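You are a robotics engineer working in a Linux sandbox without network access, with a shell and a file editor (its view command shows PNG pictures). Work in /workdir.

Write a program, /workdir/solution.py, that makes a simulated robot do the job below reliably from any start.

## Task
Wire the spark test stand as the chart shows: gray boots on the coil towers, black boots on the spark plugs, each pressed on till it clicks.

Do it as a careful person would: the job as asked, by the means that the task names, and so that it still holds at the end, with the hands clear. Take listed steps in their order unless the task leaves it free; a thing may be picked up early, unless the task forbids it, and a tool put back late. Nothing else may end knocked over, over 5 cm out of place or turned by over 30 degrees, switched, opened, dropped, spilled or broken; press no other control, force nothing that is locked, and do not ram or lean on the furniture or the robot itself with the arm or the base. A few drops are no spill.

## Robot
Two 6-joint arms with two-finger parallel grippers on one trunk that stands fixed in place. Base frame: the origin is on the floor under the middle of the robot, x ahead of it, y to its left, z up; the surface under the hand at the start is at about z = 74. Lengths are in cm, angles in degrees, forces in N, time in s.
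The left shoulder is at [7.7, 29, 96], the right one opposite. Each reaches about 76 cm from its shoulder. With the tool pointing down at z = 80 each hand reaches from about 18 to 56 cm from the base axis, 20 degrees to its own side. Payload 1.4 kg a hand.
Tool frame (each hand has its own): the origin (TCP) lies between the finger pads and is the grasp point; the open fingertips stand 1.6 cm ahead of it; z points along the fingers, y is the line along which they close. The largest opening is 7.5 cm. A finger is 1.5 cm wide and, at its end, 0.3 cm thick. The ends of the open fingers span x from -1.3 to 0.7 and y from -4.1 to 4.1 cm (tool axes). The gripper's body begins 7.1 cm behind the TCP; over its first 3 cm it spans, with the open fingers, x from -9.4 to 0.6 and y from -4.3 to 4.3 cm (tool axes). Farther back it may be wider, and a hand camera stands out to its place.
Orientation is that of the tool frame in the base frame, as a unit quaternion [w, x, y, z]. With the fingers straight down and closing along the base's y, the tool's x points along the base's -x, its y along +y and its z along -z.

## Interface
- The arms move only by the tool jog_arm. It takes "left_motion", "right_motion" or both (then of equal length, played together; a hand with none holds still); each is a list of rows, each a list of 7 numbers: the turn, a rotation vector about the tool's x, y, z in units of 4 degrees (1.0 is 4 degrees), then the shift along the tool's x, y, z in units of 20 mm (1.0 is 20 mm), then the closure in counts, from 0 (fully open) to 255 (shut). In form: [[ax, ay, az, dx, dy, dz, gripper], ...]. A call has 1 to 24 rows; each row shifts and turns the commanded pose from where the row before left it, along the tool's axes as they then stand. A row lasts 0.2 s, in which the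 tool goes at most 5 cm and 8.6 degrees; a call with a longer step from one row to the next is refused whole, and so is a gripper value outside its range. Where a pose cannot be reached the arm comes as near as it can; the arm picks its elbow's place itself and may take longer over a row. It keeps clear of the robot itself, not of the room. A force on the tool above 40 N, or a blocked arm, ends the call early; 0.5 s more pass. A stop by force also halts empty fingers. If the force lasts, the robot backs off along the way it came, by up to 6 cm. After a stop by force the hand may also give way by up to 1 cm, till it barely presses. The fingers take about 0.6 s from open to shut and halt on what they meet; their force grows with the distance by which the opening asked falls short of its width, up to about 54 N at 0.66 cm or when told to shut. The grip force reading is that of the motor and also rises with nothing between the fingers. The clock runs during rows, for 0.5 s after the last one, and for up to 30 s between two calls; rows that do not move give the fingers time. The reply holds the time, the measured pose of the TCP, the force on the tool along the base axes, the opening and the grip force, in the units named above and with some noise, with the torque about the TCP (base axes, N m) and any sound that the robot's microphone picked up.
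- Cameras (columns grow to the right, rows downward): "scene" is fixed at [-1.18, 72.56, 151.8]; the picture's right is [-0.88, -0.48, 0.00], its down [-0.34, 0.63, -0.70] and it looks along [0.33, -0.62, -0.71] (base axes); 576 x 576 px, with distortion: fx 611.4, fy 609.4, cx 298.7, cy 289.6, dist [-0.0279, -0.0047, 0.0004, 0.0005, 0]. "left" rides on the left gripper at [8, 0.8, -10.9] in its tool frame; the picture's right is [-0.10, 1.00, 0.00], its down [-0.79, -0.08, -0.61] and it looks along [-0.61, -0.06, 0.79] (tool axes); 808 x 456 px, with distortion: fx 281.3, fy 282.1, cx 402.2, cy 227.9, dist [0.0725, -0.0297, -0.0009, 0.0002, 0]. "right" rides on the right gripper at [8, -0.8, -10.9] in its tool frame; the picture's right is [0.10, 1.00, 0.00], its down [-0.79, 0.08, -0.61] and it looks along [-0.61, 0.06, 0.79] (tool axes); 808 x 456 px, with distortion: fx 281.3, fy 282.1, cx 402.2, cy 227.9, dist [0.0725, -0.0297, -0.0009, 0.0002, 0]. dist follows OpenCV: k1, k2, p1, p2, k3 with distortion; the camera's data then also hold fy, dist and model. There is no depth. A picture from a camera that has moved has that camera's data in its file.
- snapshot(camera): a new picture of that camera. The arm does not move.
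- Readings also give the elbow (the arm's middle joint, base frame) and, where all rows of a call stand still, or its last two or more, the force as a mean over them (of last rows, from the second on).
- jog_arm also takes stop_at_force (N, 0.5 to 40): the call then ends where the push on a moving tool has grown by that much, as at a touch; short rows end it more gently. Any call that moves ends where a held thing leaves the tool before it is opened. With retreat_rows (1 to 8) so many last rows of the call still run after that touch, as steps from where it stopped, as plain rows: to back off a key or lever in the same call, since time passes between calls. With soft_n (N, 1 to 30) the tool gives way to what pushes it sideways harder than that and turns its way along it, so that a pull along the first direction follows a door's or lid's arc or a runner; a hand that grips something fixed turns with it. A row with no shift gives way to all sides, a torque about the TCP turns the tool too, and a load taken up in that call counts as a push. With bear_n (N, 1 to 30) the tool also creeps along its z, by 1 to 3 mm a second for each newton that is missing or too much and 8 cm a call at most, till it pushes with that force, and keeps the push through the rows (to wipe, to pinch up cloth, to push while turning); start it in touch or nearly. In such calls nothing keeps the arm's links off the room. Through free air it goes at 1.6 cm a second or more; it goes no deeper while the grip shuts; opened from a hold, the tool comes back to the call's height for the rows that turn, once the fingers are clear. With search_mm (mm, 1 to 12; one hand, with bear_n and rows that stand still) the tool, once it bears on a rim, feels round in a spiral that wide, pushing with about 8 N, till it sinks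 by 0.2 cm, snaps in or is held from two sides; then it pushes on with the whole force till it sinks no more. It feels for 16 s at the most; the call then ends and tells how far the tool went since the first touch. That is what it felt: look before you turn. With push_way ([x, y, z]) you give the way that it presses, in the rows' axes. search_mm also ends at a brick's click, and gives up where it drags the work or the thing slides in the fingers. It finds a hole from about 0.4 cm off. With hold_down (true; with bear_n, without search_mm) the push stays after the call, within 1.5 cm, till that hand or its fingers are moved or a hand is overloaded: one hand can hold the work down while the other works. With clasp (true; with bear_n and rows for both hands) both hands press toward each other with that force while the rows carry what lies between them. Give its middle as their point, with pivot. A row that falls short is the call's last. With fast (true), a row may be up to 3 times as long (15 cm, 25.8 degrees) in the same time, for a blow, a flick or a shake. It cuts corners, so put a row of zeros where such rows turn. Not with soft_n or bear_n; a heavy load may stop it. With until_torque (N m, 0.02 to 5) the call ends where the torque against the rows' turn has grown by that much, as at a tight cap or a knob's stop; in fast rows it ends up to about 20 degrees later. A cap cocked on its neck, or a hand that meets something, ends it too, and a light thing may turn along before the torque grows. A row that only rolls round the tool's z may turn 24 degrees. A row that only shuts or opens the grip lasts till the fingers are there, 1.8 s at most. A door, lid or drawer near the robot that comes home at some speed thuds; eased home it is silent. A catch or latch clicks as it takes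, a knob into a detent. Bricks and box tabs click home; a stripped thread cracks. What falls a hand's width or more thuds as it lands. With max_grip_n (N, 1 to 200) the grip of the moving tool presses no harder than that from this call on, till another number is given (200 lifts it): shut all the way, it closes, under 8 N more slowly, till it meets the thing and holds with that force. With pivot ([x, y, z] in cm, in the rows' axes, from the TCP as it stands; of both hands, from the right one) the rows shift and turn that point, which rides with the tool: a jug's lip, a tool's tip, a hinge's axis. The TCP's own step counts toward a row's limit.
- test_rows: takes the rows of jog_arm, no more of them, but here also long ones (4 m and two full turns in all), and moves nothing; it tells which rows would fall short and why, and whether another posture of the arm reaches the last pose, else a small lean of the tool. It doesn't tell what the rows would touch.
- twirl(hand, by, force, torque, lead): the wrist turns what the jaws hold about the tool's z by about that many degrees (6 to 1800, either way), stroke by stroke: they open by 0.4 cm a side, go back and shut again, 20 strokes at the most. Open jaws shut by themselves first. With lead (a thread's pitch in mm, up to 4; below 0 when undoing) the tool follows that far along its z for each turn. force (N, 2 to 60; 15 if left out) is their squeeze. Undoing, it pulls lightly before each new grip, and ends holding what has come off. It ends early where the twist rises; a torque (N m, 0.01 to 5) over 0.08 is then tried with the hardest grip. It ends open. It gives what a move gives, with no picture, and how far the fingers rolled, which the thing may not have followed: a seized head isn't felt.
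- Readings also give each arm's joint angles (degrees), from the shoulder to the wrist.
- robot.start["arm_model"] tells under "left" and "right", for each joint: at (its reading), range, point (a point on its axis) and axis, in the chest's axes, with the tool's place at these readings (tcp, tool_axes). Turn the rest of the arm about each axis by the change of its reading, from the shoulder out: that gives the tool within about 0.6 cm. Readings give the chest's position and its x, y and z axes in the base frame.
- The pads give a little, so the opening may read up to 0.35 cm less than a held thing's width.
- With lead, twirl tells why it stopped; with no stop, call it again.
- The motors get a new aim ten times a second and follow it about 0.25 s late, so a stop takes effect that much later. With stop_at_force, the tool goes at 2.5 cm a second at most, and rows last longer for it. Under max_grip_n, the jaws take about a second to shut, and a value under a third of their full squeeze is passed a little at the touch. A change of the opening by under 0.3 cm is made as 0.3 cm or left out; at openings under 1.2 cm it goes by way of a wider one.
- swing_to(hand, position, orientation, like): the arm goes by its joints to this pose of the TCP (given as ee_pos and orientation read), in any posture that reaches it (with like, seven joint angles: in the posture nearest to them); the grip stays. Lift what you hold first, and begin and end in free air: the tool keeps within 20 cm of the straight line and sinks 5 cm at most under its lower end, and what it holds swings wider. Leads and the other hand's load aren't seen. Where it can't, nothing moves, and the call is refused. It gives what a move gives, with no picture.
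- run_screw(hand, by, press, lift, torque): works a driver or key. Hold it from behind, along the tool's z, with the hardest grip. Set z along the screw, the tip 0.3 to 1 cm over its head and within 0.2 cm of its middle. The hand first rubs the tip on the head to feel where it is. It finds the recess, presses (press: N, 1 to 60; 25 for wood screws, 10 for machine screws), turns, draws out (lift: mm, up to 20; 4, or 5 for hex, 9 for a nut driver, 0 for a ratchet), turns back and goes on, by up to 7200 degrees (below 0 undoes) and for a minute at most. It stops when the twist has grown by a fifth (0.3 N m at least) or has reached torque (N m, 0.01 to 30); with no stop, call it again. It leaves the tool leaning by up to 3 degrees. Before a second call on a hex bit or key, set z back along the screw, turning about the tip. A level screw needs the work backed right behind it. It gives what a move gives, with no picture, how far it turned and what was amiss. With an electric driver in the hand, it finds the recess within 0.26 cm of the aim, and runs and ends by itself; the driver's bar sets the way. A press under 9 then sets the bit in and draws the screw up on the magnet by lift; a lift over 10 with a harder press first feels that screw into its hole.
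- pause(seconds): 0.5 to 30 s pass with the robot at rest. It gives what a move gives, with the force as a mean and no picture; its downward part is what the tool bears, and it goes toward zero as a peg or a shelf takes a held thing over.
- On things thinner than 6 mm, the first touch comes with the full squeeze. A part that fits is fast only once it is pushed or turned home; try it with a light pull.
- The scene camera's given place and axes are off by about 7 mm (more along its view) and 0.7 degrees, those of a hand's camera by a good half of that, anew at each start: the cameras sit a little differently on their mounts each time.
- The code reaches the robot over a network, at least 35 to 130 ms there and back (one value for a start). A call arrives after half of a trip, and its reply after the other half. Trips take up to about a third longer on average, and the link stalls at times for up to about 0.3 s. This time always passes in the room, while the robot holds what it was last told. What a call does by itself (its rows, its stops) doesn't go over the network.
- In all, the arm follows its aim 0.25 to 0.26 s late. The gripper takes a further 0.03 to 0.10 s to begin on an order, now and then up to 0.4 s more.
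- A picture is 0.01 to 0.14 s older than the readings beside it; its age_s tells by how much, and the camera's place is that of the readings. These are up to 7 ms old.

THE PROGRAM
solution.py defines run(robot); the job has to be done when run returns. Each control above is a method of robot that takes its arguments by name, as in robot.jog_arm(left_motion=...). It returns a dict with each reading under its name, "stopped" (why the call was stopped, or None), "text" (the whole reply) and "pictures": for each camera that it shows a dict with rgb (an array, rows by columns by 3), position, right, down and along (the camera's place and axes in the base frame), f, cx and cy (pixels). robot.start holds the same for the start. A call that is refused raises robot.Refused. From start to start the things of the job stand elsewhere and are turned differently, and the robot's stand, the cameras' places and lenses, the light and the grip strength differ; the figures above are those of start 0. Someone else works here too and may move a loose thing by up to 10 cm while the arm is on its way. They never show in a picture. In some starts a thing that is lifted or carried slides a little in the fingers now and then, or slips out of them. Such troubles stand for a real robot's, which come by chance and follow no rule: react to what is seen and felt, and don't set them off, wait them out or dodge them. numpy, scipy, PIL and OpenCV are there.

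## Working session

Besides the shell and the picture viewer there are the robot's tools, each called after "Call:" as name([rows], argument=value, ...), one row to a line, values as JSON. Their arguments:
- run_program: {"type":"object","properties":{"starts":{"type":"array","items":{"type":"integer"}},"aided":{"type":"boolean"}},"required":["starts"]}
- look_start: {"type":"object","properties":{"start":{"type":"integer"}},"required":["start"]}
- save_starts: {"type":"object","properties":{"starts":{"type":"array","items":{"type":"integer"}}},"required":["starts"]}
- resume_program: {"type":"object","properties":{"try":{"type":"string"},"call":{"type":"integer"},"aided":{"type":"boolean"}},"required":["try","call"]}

Start 0 reads:
t: 0.0
left_ee_pos: [30.49, 13.52, 101.05]
left_orientation: [-0.002, 0.001, 1.0, -0.001]
left_force: [-1.6, 0.4, -0.6]
left_moment: [-0.02, -0.02, 0.0]
left_finger_gap: 7.5
left_gripper_force: 0.0
left_joint angles: [29.6, 13.9, 0.0, 82.1, 84.1, 89.8, 29.5]
left_elbow: [13.2, 25.9, 121.61]
right_ee_pos: [26.73, -45.18, 100.7]
right_orientation: [0.0, 0.0, 1.0, -0.004]
right_force: [0.1, -0.3, -0.1]
right_moment: [-0.01, 0.0, 0.0]
right_finger_gap: 7.5
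right_gripper_force: 0.1
right_joint angles: [-30.9, 4.6, 0.0, 93.7, 81.4, 90.4, -30.9]
right_elbow: [9.51, -32.09, 122.3]
chest position: [0.01, 0.01, 96.01]
chest axes: [[1.0, -0.0002, 0.0], [0.0002, 1.0, 0.0], [0.0, 0.0, 1.0]]
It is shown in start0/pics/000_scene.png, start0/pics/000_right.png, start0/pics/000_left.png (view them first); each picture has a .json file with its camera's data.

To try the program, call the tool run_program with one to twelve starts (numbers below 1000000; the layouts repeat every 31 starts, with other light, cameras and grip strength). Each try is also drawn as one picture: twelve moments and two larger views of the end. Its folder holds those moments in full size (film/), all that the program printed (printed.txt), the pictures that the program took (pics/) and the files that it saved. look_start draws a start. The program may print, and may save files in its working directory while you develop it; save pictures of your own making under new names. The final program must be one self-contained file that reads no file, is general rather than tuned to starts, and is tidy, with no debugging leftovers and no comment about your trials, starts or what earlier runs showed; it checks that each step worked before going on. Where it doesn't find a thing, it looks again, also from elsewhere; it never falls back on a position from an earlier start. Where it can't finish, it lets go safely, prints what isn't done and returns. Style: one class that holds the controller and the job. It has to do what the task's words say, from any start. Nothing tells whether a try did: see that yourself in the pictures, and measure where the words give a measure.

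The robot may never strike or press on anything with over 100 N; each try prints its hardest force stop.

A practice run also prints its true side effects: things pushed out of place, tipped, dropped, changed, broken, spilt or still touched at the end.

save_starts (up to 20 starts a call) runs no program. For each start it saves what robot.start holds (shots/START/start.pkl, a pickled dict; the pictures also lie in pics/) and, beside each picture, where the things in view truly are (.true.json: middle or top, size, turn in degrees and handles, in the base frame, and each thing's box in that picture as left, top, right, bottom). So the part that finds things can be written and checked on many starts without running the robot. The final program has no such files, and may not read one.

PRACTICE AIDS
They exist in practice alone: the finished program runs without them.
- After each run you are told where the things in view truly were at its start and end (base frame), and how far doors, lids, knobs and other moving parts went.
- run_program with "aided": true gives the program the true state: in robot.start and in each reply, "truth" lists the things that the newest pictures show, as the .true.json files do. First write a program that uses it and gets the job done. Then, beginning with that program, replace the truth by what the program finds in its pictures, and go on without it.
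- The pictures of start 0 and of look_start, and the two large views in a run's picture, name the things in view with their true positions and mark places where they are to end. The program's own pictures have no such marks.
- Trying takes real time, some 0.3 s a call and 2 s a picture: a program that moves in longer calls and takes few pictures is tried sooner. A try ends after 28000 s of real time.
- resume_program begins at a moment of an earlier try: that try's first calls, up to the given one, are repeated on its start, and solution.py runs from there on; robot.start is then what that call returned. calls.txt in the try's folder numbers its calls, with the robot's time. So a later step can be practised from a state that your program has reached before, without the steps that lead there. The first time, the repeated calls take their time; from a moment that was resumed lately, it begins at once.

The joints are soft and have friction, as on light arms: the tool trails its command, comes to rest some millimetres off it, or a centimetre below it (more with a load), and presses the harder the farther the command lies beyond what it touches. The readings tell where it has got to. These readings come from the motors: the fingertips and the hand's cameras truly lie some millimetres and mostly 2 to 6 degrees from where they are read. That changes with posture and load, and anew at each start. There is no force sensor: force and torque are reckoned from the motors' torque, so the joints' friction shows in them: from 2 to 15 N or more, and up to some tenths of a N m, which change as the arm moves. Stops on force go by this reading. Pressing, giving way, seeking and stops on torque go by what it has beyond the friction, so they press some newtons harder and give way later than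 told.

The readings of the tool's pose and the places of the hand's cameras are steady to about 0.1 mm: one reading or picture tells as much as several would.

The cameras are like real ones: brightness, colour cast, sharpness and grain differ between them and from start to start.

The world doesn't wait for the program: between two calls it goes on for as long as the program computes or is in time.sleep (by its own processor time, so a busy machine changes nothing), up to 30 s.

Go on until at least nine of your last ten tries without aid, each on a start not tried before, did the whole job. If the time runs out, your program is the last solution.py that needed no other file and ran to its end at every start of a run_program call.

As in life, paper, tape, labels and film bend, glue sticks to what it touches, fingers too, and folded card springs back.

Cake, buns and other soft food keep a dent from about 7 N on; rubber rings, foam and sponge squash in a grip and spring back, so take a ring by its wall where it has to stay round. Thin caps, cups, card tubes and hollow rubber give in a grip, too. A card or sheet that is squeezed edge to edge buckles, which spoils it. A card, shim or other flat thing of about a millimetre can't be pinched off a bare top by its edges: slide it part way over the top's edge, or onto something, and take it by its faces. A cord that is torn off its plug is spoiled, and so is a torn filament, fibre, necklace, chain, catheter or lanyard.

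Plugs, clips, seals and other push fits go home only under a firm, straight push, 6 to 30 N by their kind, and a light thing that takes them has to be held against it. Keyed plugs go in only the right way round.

```bash
cd /workdir && ls -laR . | head -50 && cat start0/pics/*.json && nproc && free -g && python3 -V
```

```text
.:
total 16
drwxr-xr-x  4 agent agent 4096 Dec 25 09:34 .
drwxr-xr-x 22 root  root  4096 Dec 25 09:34 ..
drwxr-xr-x  2 agent agent 4096 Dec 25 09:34 pics
drwxr-xr-x  3 agent agent 4096 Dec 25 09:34 start0

./pics:
total 8
drwxr-xr-x 2 agent agent 4096 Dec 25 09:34 .
drwxr-xr-x 4 agent agent 4096 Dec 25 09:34 ..

./start0:
total 12
drwxr-xr-x 3 agent agent 4096 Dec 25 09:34 .
drwxr-xr-x 4 agent agent 4096 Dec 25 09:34 ..
drwxr-xr-x 2 agent agent 4096 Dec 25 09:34 pics

./start0/pics:
total 1520
drwxr-xr-x 2 agent agent   4096 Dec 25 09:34 .
drwxr-xr-x 3 agent agent   4096 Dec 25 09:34 ..
-rw-r--r-- 1 agent agent    276 Jan  1  1970 000_left.json
-rw-r--r-- 1 agent agent 528731 Jan  1  1970 000_left.png
-rw-r--r-- 1 agent agent    277 Jan  1  1970 000_right.json
-rw-r--r-- 1 agent agent 502065 Jan  1  1970 000_right.png
-rw-r--r-- 1 agent agent    274 Jan  1  1970 000_scene.json
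-rw-r--r-- 1 agent agent 498063 Jan  1  1970 000_scene.png
{"position": [22.58, 14.42, 112.0], "right": [0.0999, 0.9949, -0.0036], "down": [0.7879, -0.0769, 0.6111], "along": [0.6077, -0.0639, -0.7916], "f": 281.3, "cx": 402.2, "cy": 227.9, "fy": 282.1, "dist": [0.0725, -0.0297, -0.0009, 0.0002, 0], "model": "radial", "age_s": 0.045}{"position": [18.77, -45.86, 111.59], "right": [-0.0964, 0.9953, -0.0103], "down": [0.7862, 0.0825, 0.6126], "along": [0.6105, 0.0509, -0.7904], "f": 281.3, "cx": 402.2, "cy": 227.9, "fy": 282.1, "dist": [0.0725, -0.0297, -0.0009, 0.0002, 0], "model": "radial", "age_s": 0.042}{"position": [-1.18, 72.56, 151.8], "right": [-0.8793, -0.4762, 0.0], "down": [-0.3399, 0.6277, -0.7003], "along": [0.3335, -0.6158, -0.7138], "f": 611.4, "cx": 298.7, "cy": 289.6, "fy": 609.4, "dist": [-0.0279, -0.0047, 0.0004, 0.0005, 0], "model": "radial", "age_s": 0.04}2
               total        used        free      shared  buff/cache   available
Mem:               3           0           3           0           0           3
Swap:              0           0           0
Python 3.13.15
```

View /workdir/start0/pics/000_scene.png

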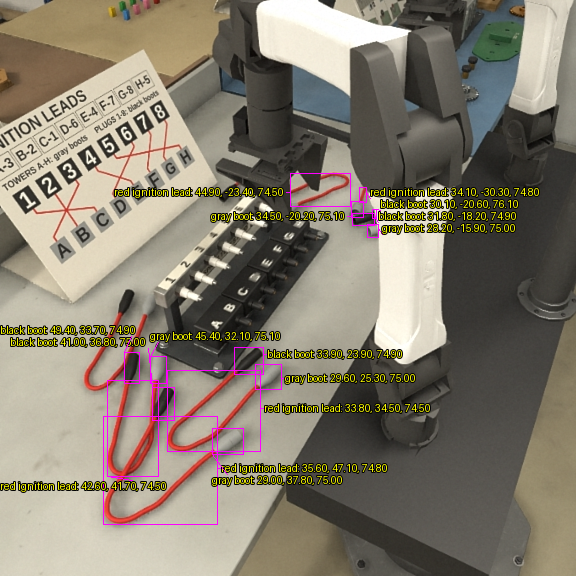

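View /workdir/start0/pics/000_left.png

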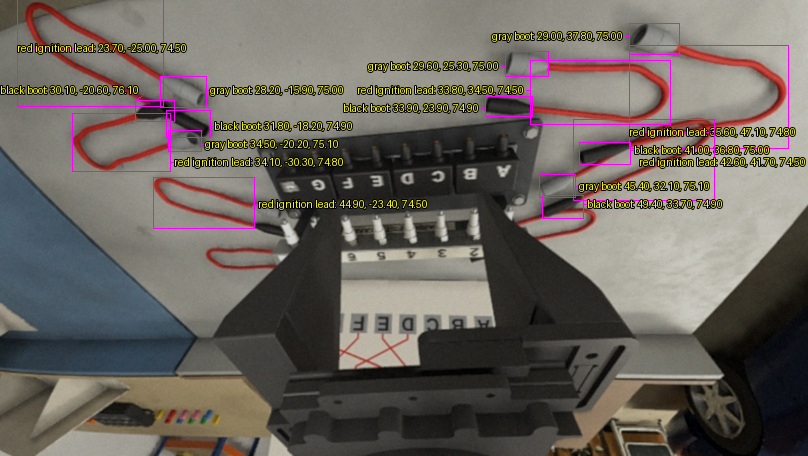

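View /workdir/start0/pics/000_right.png

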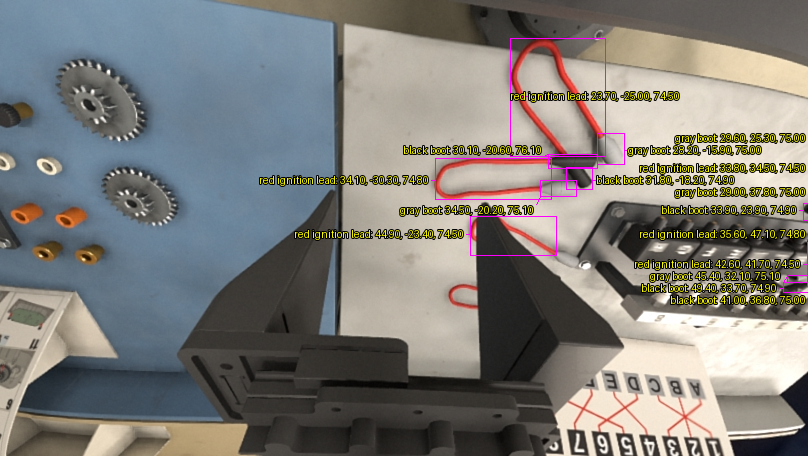

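Call:
save_starts(starts=[0,1,2,3,4,5,6,7,8,9,10,11,12,13,14,15,16,17,18,19])

```text
shots/0: start.pkl, pics/000_scene.true.json, pics/000_right.true.json, pics/000_left.true.json
shots/1: start.pkl, pics/000_scene.true.json, pics/000_right.true.json, pics/000_left.true.json
shots/2: start.pkl, pics/000_scene.true.json, pics/000_right.true.json, pics/000_left.true.json
shots/3: start.pkl, pics/000_scene.true.json, pics/000_right.true.json, pics/000_left.true.json
shots/4: start.pkl, pics/000_scene.true.json, pics/000_right.true.json, pics/000_left.true.json
shots/5: start.pkl, pics/000_scene.true.json, pics/000_right.true.json, pics/000_left.true.json
shots/6: start.pkl, pics/000_scene.true.json, pics/000_right.true.json, pics/000_left.true.json
shots/7: start.pkl, pics/000_scene.true.json, pics/000_right.true.json, pics/000_left.true.json
shots/8: start.pkl, pics/000_scene.true.json, pics/000_right.true.json, pics/000_left.true.json
shots/9: start.pkl, pics/000_scene.true.json, pics/000_right.true.json, pics/000_left.true.json
shots/10: start.pkl, pics/000_scene.true.json, pics/000_right.true.json, pics/000_left.true.json
shots/11: start.pkl, pics/000_scene.true.json, pics/000_right.true.json, pics/000_left.true.json
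shots/12: start.pkl, pics/000_scene.true.json, pics/000_right.true.json, pics/000_left.true.json
shots/13: start.pkl, pics/000_scene.true.json, pics/000_right.true.json, pics/000_left.true.json
shots/14: start.pkl, pics/000_scene.true.json, pics/000_right.true.json, pics/000_left.true.json
shots/15: start.pkl, pics/000_scene.true.json, pics/000_right.true.json, pics/000_left.true.json
shots/16: start.pkl, pics/000_scene.true.json, pics/000_right.true.json, pics/000_left.true.json
shots/17: start.pkl, pics/000_scene.true.json, pics/000_right.true.json, pics/000_left.true.json
shots/18: start.pkl, pics/000_scene.true.json, pics/000_right.true.json, pics/000_left.true.json
shots/19: start.pkl, pics/000_scene.true.json, pics/000_right.true.json, pics/000_left.true.json
```

Call:
look_start(start=1)

```text
t: 0.0
left_ee_pos: [27.27, 2.44, 101.03]
left_orientation: [0.001, 0.002, 1.0, 0.0]
left_force: [-0.8, 0.8, 0.5]
left_moment: [0.02, -0.02, 0.0]
left_finger_gap: 7.5
left_gripper_force: 0.1
left_joint angles: [47.1, 24.4, 0.0, 67.9, 87.7, 90.1, 47.0]
left_elbow: [14.79, 20.5, 120.01]
right_ee_pos: [31.12, -24.22, 101.03]
right_orientation: [0.0, -0.001, 1.0, 0.002]
right_force: [-0.4, -0.5, -1.4]
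right_moment: [0.01, 0.0, 0.0]
right_finger_gap: 7.5
right_gripper_force: 0.0
right_joint angles: [11.0, 6.6, 0.0, 90.8, 82.7, 89.8, 10.8]
right_elbow: [10.89, -29.0, 122.19]
chest position: [0.0, 0.0, 95.99]
chest axes: [[1.0, -0.0002, 0.0], [0.0002, 1.0, 0.0], [0.0, 0.0, 1.0]]
pictures: runs/002_start1/pics/000_scene.png, runs/002_start1/pics/000_right.png, runs/002_start1/pics/000_left.png
```

Call:
save_starts(starts=[20,21,22,23,24,25,26,27,28,29,30])

```text
shots/20: start.pkl, pics/000_scene.true.json, pics/000_right.true.json, pics/000_left.true.json
shots/21: start.pkl, pics/000_scene.true.json, pics/000_right.true.json, pics/000_left.true.json
shots/22: start.pkl, pics/000_scene.true.json, pics/000_right.true.json, pics/000_left.true.json
shots/23: start.pkl, pics/000_scene.true.json, pics/000_right.true.json, pics/000_left.true.json
shots/24: start.pkl, pics/000_scene.true.json, pics/000_right.true.json, pics/000_left.true.json
shots/25: start.pkl, pics/000_scene.true.json, pics/000_right.true.json, pics/000_left.true.json
shots/26: start.pkl, pics/000_scene.true.json, pics/000_right.true.json, pics/000_left.true.json
shots/27: start.pkl, pics/000_scene.true.json, pics/000_right.true.json, pics/000_left.true.json
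shots/28: start.pkl, pics/000_scene.true.json, pics/000_right.true.json, pics/000_left.true.json
shots/29: start.pkl, pics/000_scene.true.json, pics/000_right.true.json, pics/000_left.true.json
shots/30: start.pkl, pics/000_scene.true.json, pics/000_right.true.json, pics/000_left.true.json
```

```bash
cd /workdir && ls shots/0 shots/0/pics && cat shots/0/pics/*.true.json && python3 -c "
import pickle
d=pickle.load(open('shots/0/start.pkl','rb'))
for k,v in d.items():
    if k=='pictures':
        for c,p in v.items(): print(c,{a:(b if a!='rgb' else b.shape) for a,b in p.items()})
    else: print(k,repr(v))
"; pip list 2>/dev/null
```

```text
shots/0:
pics
start.pkl

shots/0/pics:
000_left.json
000_left.png
000_left.true.json
000_right.json
000_right.png
000_right.true.json
000_scene.json
000_scene.png
000_scene.true.json
{"time_s": 0.0, "things": [{"name": "red ignition lead", "centre": [35.6, 47.1, 74.8], "corners": [[37.8, 53.3, 75.1], [34.7, 53.5, 74.6], [29.7, 39.6, 75.0], [40.5, 39.1, 75.1]], "top_z": 75.2, "box": [629, 45, 788, 148]}, {"name": "gray boot", "centre": [29.0, 37.8, 75.0], "size": [2.1, 2.0, 4.2], "yaw": 159.0, "tilt": 90, "foot_top_z": [73.9, 76.2], "box": [629, 23, 679, 54]}, {"name": "black boot", "centre": [41.0, 36.8, 75.0], "size": [1.8, 1.7, 5.2], "yaw": -153.0, "tilt": 88, "foot_top_z": [73.9, 76.1], "box": [579, 142, 630, 164]}, {"name": "red ignition lead", "centre": [23.7, -25.0, 74.5], "corners": [[30.4, -20.1, 74.9], [27.0, -17.4, 75.0], [18.0, -28.9, 74.3], [21.3, -31.0, 74.4]], "top_z": 75.1, "box": [17, -5, 163, 106]}, {"name": "gray boot", "centre": [28.2, -15.9, 75.0], "size": [2.1, 2.0, 4.2], "yaw": -18.0, "tilt": 90, "foot_top_z": [74.0, 76.1], "box": [160, 76, 206, 107]}, {"name": "black boot", "centre": [31.8, -18.2, 74.9], "size":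 [1.8, 1.7, 5.2], "yaw": 16.0, "tilt": 91, "foot_top_z": [74.0, 75.8], "box": [166, 110, 210, 137]}, {"name": "red ignition lead", "centre": [33.8, 34.5, 74.5], "corners": [[36.6, 41.2, 74.4], [34.1, 41.2, 74.4], [30.0, 27.2, 75.0], [34.4, 26.2, 74.9]], "top_z": 75.1, "box": [530, 60, 670, 124]}, {"name": "gray boot", "centre": [29.6, 25.3, 75.0], "size": [2.1, 2.0, 4.2], "yaw": 8.0, "tilt": 90, "foot_top_z": [74.0, 76.1], "box": [505, 51, 548, 76]}, {"name": "black boot", "centre": [33.9, 23.9, 74.9], "size": [1.8, 1.7, 5.2], "yaw": 2.0, "tilt": 90, "foot_top_z": [74.0, 75.8], "box": [485, 96, 532, 116]}, {"name": "red ignition lead", "centre": [34.1, -30.3, 74.8], "corners": [[37.4, -36.4, 74.4], [34.8, -22.0, 74.9], [30.5, -22.9, 75.7], [33.5, -36.7, 74.4]], "top_z": 75.7, "box": [72, 113, 170, 171]}, {"name": "gray boot", "centre": [34.5, -20.2, 75.1], "size": [2.1, 2.0, 4.2], "yaw": -85.0, "tilt": 96, "foot_top_z": [73.8, 76.4], "box": [168, 130, 201, 151]}, {"name": "black boot", "centre": [30.1, -20.6, 76.1], "size": [1.8, 1.7, 5.2], "yaw": -91.0, "tilt": 101, "foot_top_z": [74.7, 77.5], "box": [135, 100, 174, 121]}, {"name": "red ignition lead", "centre": [42.6, 41.7, 74.5], "corners": [[48.3, 35.8, 74.9], [40.3, 48.7, 74.3], [38.4, 47.0, 74.3], [44.5, 33.7, 75.0]], "top_z": 75.1, "box": [573, 119, 714, 200]}, {"name": "gray boot", "centre": [45.4, 32.1, 75.1], "size": [2.1, 2.0, 4.2], "yaw": 102.0, "tilt": 90, "foot_top_z": [74.0, 76.1], "box": [539, 174, 575, 197]}, {"name": "black boot", "centre": [49.4, 33.7, 74.9], "size": [1.8, 1.7, 5.2], "yaw": -158.0, "tilt": 90, "foot_top_z": [74.0, 75.8], "box": [542, 195, 583, 218]}, {"name": "red ignition lead", "centre": [44.9, -23.4, 74.5], "corners": [[50.0, -16.9, 74.9], [45.9, -15.1, 75.0], [40.4, -28.6, 74.3], [44.1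, -29.8, 74.4]], "top_z": 75.1, "box": [153, 177, 254, 228]}]}{"time_s": 0.0, "things": [{"name": "red ignition lead", "centre": [35.6, 47.1, 74.8], "corners": [[37.8, 53.3, 75.1], [34.7, 53.5, 74.6], [29.7, 39.6, 75.0], [40.5, 39.1, 75.1]], "top_z": 75.2, "box": [850, 247, 870, 255]}, {"name": "gray boot", "centre": [29.0, 37.8, 75.0], "size": [2.1, 2.0, 4.2], "yaw": 159.0, "tilt": 90, "foot_top_z": [73.9, 76.2], "box": [867, 186, 870, 204]}, {"name": "black boot", "centre": [41.0, 36.8, 75.0], "size": [1.8, 1.7, 5.2], "yaw": -153.0, "tilt": 88, "foot_top_z": [73.9, 76.1], "box": [825, 249, 851, 261]}, {"name": "red ignition lead", "centre": [23.7, -25.0, 74.5], "corners": [[30.4, -20.1, 74.9], [27.0, -17.4, 75.0], [18.0, -28.9, 74.3], [21.3, -31.0, 74.4]], "top_z": 75.1, "box": [510, 38, 605, 156]}, {"name": "gray boot", "centre": [28.2, -15.9, 75.0], "size": [2.1, 2.0, 4.2], "yaw": -18.0, "tilt": 90, "foot_top_z": [74.0, 76.1], "box": [597, 133, 624, 164]}, {"name": "black boot", "centre": [31.8, -18.2, 74.9], "size": [1.8, 1.7, 5.2], "yaw": 16.0, "tilt": 91, "foot_top_z": [74.0, 75.8], "box": [566, 167, 592, 189]}, {"name": "red ignition lead", "centre": [33.8, 34.5, 74.5], "corners": [[36.6, 41.2, 74.4], [34.1, 41.2, 74.4], [30.0, 27.2, 75.0], [34.4, 26.2, 74.9]], "top_z": 75.1, "box": [827, 193, 868, 240]}, {"name": "gray boot", "centre": [29.6, 25.3, 75.0], "size": [2.1, 2.0, 4.2], "yaw": 8.0, "tilt": 90, "foot_top_z": [74.0, 76.1], "box": [830, 179, 852, 198]}, {"name": "black boot", "centre": [33.9, 23.9, 74.9], "size": [1.8, 1.7, 5.2], "yaw": 2.0, "tilt": 90, "foot_top_z": [74.0, 75.8], "box": [803, 203, 831, 220]}, {"name": "red ignition lead", "centre": [34.1, -30.3, 74.8], "corners": [[37.4, -36.4, 74.4], [34.8, -22.0, 74.9], [30.5, -22.9, 75.7], [33.5, -36.7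, 74.4]], "top_z": 75.7, "box": [435, 158, 551, 199]}, {"name": "gray boot", "centre": [34.5, -20.2, 75.1], "size": [2.1, 2.0, 4.2], "yaw": -85.0, "tilt": 96, "foot_top_z": [73.8, 76.4], "box": [540, 180, 576, 196]}, {"name": "black boot", "centre": [30.1, -20.6, 76.1], "size": [1.8, 1.7, 5.2], "yaw": -91.0, "tilt": 101, "foot_top_z": [74.7, 77.5], "box": [548, 154, 597, 168]}, {"name": "red ignition lead", "centre": [42.6, 41.7, 74.5], "corners": [[48.3, 35.8, 74.9], [40.3, 48.7, 74.3], [38.4, 47.0, 74.3], [44.5, 33.7, 75.0]], "top_z": 75.1, "box": [807, 242, 868, 286]}, {"name": "gray boot", "centre": [45.4, 32.1, 75.1], "size": [2.1, 2.0, 4.2], "yaw": 102.0, "tilt": 90, "foot_top_z": [74.0, 76.1], "box": [787, 275, 809, 282]}, {"name": "black boot", "centre": [49.4, 33.7, 74.9], "size": [1.8, 1.7, 5.2], "yaw": -158.0, "tilt": 90, "foot_top_z": [74.0, 75.8], "box": [783, 282, 810, 292]}, {"name": "red ignition lead", "centre": [44.9, -23.4, 74.5], "corners": [[50.0, -16.9, 74.9], [45.9, -15.1, 75.0], [40.4, -28.6, 74.3], [44.1, -29.8, 74.4]], "top_z": 75.1, "box": [470, 216, 556, 255]}]}{"time_s": 0.0, "things": [{"name": "red ignition lead", "centre": [35.6, 47.1, 74.8], "corners": [[37.8, 53.3, 75.1], [34.7, 53.5, 74.6], [29.7, 39.6, 75.0], [40.5, 39.1, 75.1]], "top_z": 75.2, "box": [103, 416, 217, 524]}, {"name": "gray boot", "centre": [29.0, 37.8, 75.0], "size": [2.1, 2.0, 4.2], "yaw": 159.0, "tilt": 90, "foot_top_z": [73.9, 76.2], "box": [212, 428, 243, 454]}, {"name": "black boot", "centre": [41.0, 36.8, 75.0], "size": [1.8, 1.7, 5.2], "yaw": -153.0, "tilt": 88, "foot_top_z": [73.9, 76.1], "box": [152, 387, 174, 420]}, {"name": "red ignition lead", "centre": [23.7, -25.0, 74.5], "corners": [[30.4, -20.1, 74.9], [27.0, -17.4, 75.0], [18.0, -28.9, 74.3], [21.3, -31.0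, 74.4]], "top_z": 75.1}, {"name": "gray boot", "centre": [28.2, -15.9, 75.0], "size": [2.1, 2.0, 4.2], "yaw": -18.0, "tilt": 90, "foot_top_z": [74.0, 76.1], "box": [367, 224, 378, 237]}, {"name": "black boot", "centre": [31.8, -18.2, 74.9], "size": [1.8, 1.7, 5.2], "yaw": 16.0, "tilt": 91, "foot_top_z": [74.0, 75.8], "box": [352, 213, 374, 225]}, {"name": "red ignition lead", "centre": [33.8, 34.5, 74.5], "corners": [[36.6, 41.2, 74.4], [34.1, 41.2, 74.4], [30.0, 27.2, 75.0], [34.4, 26.2, 74.9]], "top_z": 75.1, "box": [167, 370, 260, 451]}, {"name": "gray boot", "centre": [29.6, 25.3, 75.0], "size": [2.1, 2.0, 4.2], "yaw": 8.0, "tilt": 90, "foot_top_z": [74.0, 76.1], "box": [255, 364, 281, 389]}, {"name": "black boot", "centre": [33.9, 23.9, 74.9], "size": [1.8, 1.7, 5.2], "yaw": 2.0, "tilt": 90, "foot_top_z": [74.0, 75.8], "box": [234, 347, 263, 374]}, {"name": "red ignition lead", "centre": [34.1, -30.3, 74.8], "corners": [[37.4, -36.4, 74.4], [34.8, -22.0, 74.9], [30.5, -22.9, 75.7], [33.5, -36.7, 74.4]], "top_z": 75.7, "box": [359, 187, 366, 202]}, {"name": "gray boot", "centre": [34.5, -20.2, 75.1], "size": [2.1, 2.0, 4.2], "yaw": -85.0, "tilt": 96, "foot_top_z": [73.8, 76.4], "box": [351, 201, 363, 217]}, {"name": "black boot", "centre": [30.1, -20.6, 76.1], "size": [1.8, 1.7, 5.2], "yaw": -91.0, "tilt": 101, "foot_top_z": [74.7, 77.5], "box": [372, 209, 376, 218]}, {"name": "red ignition lead", "centre": [42.6, 41.7, 74.5], "corners": [[48.3, 35.8, 74.9], [40.3, 48.7, 74.3], [38.4, 47.0, 74.3], [44.5, 33.7, 75.0]], "top_z": 75.1, "box": [107, 380, 158, 476]}, {"name": "gray boot", "centre": [45.4, 32.1, 75.1], "size": [2.1, 2.0, 4.2], "yaw": 102.0, "tilt": 90, "foot_top_z": [74.0, 76.1], "box": [150, 356, 166, 383]}, {"name": "black boot", "centre": [49.4, 33.7,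 74.9], "size": [1.8, 1.7, 5.2], "yaw": -158.0, "tilt": 90, "foot_top_z": [74.0, 75.8], "box": [124, 352, 139, 383]}, {"name": "red ignition lead", "centre": [44.9, -23.4, 74.5], "corners": [[50.0, -16.9, 74.9], [45.9, -15.1, 75.0], [40.4, -28.6, 74.3], [44.1, -29.8, 74.4]], "top_z": 75.1, "box": [290, 173, 350, 206]}]}stopped None
text 't: 0.0\nleft_ee_pos: [30.49, 13.52, 101.05]\nleft_orientation: [-0.002, 0.001, 1.0, -0.001]\nleft_force: [-1.6, 0.4, -0.6]\nleft_moment: [-0.02, -0.02, 0.0]\nleft_finger_gap: 7.5\nleft_gripper_force: 0.0\nleft_joint angles: [29.6, 13.9, 0.0, 82.1, 84.1, 89.8, 29.5]\nleft_elbow: [13.2, 25.9, 121.61]\nright_ee_pos: [26.73, -45.18, 100.7]\nright_orientation: [0.0, 0.0, 1.0, -0.004]\nright_force: [0.1, -0.3, -0.1]\nright_moment: [-0.01, 0.0, 0.0]\nright_finger_gap: 7.5\nright_gripper_force: 0.1\nright_joint angles: [-30.9, 4.6, 0.0, 93.7, 81.4, 90.4, -30.9]\nright_elbow: [9.51, -32.09, 122.3]\nchest position: [0.01, 0.01, 96.01]\nchest axes: [[1.0, -0.0002, 0.0], [0.0002, 1.0, 0.0], [0.0, 0.0, 1.0]]'
t 0.0
left_ee_pos [30.49, 13.52, 101.05]
left_orientation [-0.002, 0.001, 1.0, -0.001]
left_force [-1.6, 0.4, -0.6]
left_moment [-0.02, -0.02, 0.0]
left_finger_gap 7.5
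left_gripper_force 0.0
left_joint angles [29.6, 13.9, 0.0, 82.1, 84.1, 89.8, 29.5]
left_elbow [13.2, 25.9, 121.61]
right_ee_pos [26.73, -45.18, 100.7]
right_orientation [0.0, 0.0, 1.0, -0.004]
right_force [0.1, -0.3, -0.1]
right_moment [-0.01, 0.0, 0.0]
right_finger_gap 7.5
right_gripper_force 0.1
right_joint angles [-30.9, 4.6, 0.0, 93.7, 81.4, 90.4, -30.9]
right_elbow [9.51, -32.09, 122.3]
chest position [0.01, 0.01, 96.01]
chest axes [[1.0, -0.0002, 0.0], [0.0002, 1.0, 0.0], [0.0, 0.0, 1.0]]
scene {'position': array([ -1.18,  72.56, 151.8 ]), 'right': array([-0.8793, -0.4762,  0.    ]), 'down': array([-0.3399,  0.6277, -0.7003]), 'along': array([ 0.3335, -0.6158, -0.7138]), 'f': 611.4, 'cx': 298.7, 'cy': 289.6, 'fy': 609.4, 'dist': array([-0.0279, -0.0047,  0.0004,  0.0005,  0.    ]), 'model': 'radial', 'age_s': 0.04, 'rgb': (576, 576, 3)}
right {'position': array([ 18.77, -45.86, 111.59]), 'right': array([-0.0964,  0.9953, -0.0103]), 'down': array([0.7862, 0.0825, 0.6126]), 'along': array([ 0.6105,  0.0509, -0.7904]), 'f': 281.3, 'cx': 402.2, 'cy': 227.9, 'fy': 282.1, 'dist': array([ 0.0725, -0.0297, -0.0009,  0.0002,  0.    ]), 'model': 'radial', 'age_s': 0.042, 'rgb': (456, 808, 3)}
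left {'position': array([ 22.58,  14.42, 112.  ]), 'right': array([ 0.0999,  0.9949, -0.0036]), 'down': array([ 0.7879, -0.0769,  0.6111]), 'along': array([ 0.6077, -0.0639, -0.7916]), 'f': 281.3, 'cx': 402.2, 'cy': 227.9, 'fy': 282.1, 'dist': array([ 0.0725, -0.0297, -0.0009,  0.0002,  0.    ]), 'model': 'radial', 'age_s': 0.045, 'rgb': (456, 808, 3)}
arm_model {'left': {'at': [29.63, 13.86, 0.0, 82.1, 84.12, 89.8, 29.53], 'range': [[-148.0, 173.0], [-88.0, 118.0], [0.0, 0.0], [2.0, 175.0], [-88.0, 88.0], [2.0, 178.0], [-118.0, 118.0]], 'point': [[6.0, 30.0, -4.09], [7.74, 29.01, 0.0], [7.74, 29.01, 0.0], [13.24, 25.88, 25.63], [34.96, 13.53, 29.05], [38.38, 11.58, 21.65], [34.94, 13.53, 18.12]], 'axis': [[0.0, 0.0, -1.0], [0.4944, 0.8692, 0.0], [0.0, 0.0, 0.0], [0.4944, 0.8692, 0.0], [0.4944, 0.8692, 0.0], [0.8692, -0.4944, -0.0014], [0.0029, 0.0023, 1.0]], 'slides': [False, False, False, False, False, False, False], 'tcp': [30.5, 13.5, 5.04], 'tool_axes': [[-1.0, 0.0018, 0.0029], [0.0018, 1.0, -0.0023], [-0.0029, -0.0023, -1.0]]}, 'right': {'at': [-30.89, 4.61, 0.0, 93.65, 81.44, 90.42, -30.88], 'range': [[-148.0, 173.0], [-88.0, 118.0], [0.0, 0.0], [2.0, 175.0], [-88.0, 88.0], [2.0, 178.0], [-118.0, 118.0]], 'point': [[6.0, -30.0, -4.09], [7.72, -31.02, 0.0], [7.72, -31.02, 0.0], [9.54, -32.11, 26.31], [31.08, -45.0, 28.73], [34.51, -47.05, 21.35], [31.12, -45.06, 17.8]], 'axis': [[0.0, 0.0, 1.0], [0.5134, 0.8581, 0.0], [0.0, 0.0, 0.0], [0.5134, 0.8581, 0.0], [0.5134, 0.8581, 0.0], [-0.8581, 0.5134, -0.0051], [0.0006, -0.009, -1.0]], 'slides': [False, False, False, False, False, False, False], 'tcp': [26.73, -45.18, 4.7], 'tool_axes': [[-1.0, 0.0001, -0.0006], [0.0002, 1.0, -0.009], [0.0006, -0.009, -1.0]]}}
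```

View /workdir/runs/002_start1/pics/000_scene.png

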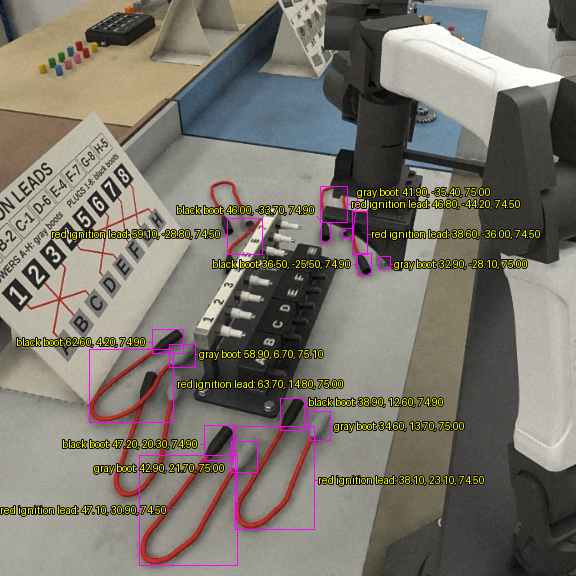

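View /workdir/runs/002_start1/pics/000_left.png

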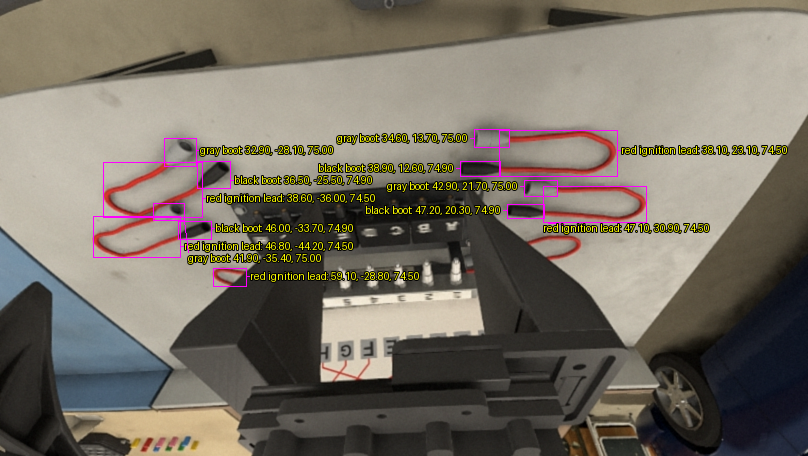

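```bash
cd /workdir && mkdir -p dev && cat > dev/mont.py <<'EOF'
import sys, numpy as np, cv2
def montage(files, cols, out, scale=1.0, labels=None):
    ims=[cv2.imread(f) if isinstance(f,str) else f for f in files]
    ims=[cv2.resize(i,None,fx=scale,fy=scale,interpolation=cv2.INTER_AREA if scale<1 else cv2.INTER_CUBIC) for i in ims]
    h=max(i.shape[0] for i in ims); w=max(i.shape[1] for i in ims)
    rows=(len(ims)+cols-1)//cols
    M=np.zeros((rows*h,cols*w,3),np.uint8)
    for k,i in enumerate(ims):
        if labels: cv2.putText(i,str(labels[k]),(4,18),0,0.6,(0,255,255),2)
        M[(k//cols)*h:(k//cols)*h+i.shape[0],(k%cols)*w:(k%cols)*w+i.shape[1]]=i
    cv2.imwrite(out,M)
EOF
python3 -c "
import sys; sys.path.insert(0,'dev')
from mont import *
for j in range(0,31,9):
    r=list(range(j,min(j+9,31)))
    montage([f'shots/{i}/pics/000_scene.png' for i in r],3,f'dev/m_scene{j}.png',1.0,r)
"; python3 -c "import cv2,scipy,numpy;print(cv2.__version__,scipy.__version__,numpy.__version__)"; python3 -c "import mujoco" ; python3 -c "import matplotlib"; python3 -c "import torch"; python3 -c "import sklearn"; which gcc g++ cc
```

```text
4.12.0 1.16.1 2.3.5Traceback (most recent call last):
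  File "<string>", line 1, in <module>
    import matplotlib
ModuleNotFoundError: No module named 'matplotlib'
Traceback (most recent call last):
  File "<string>", line 1, in <module>
    import torch
ModuleNotFoundError: No module named 'torch'
Traceback (most recent call last):
  File "<string>", line 1, in <module>
    import sklearn
ModuleNotFoundError: No module named 'sklearn'
which: no gcc in (/usr/local/sbin:/usr/local/bin:/usr/sbin:/usr/bin:/sbin:/bin)
which: no g++ in (/usr/local/sbin:/usr/local/bin:/usr/sbin:/usr/bin:/sbin:/bin)
which: no cc in (/usr/local/sbin:/usr/local/bin:/usr/sbin:/usr/bin:/sbin:/bin)
```

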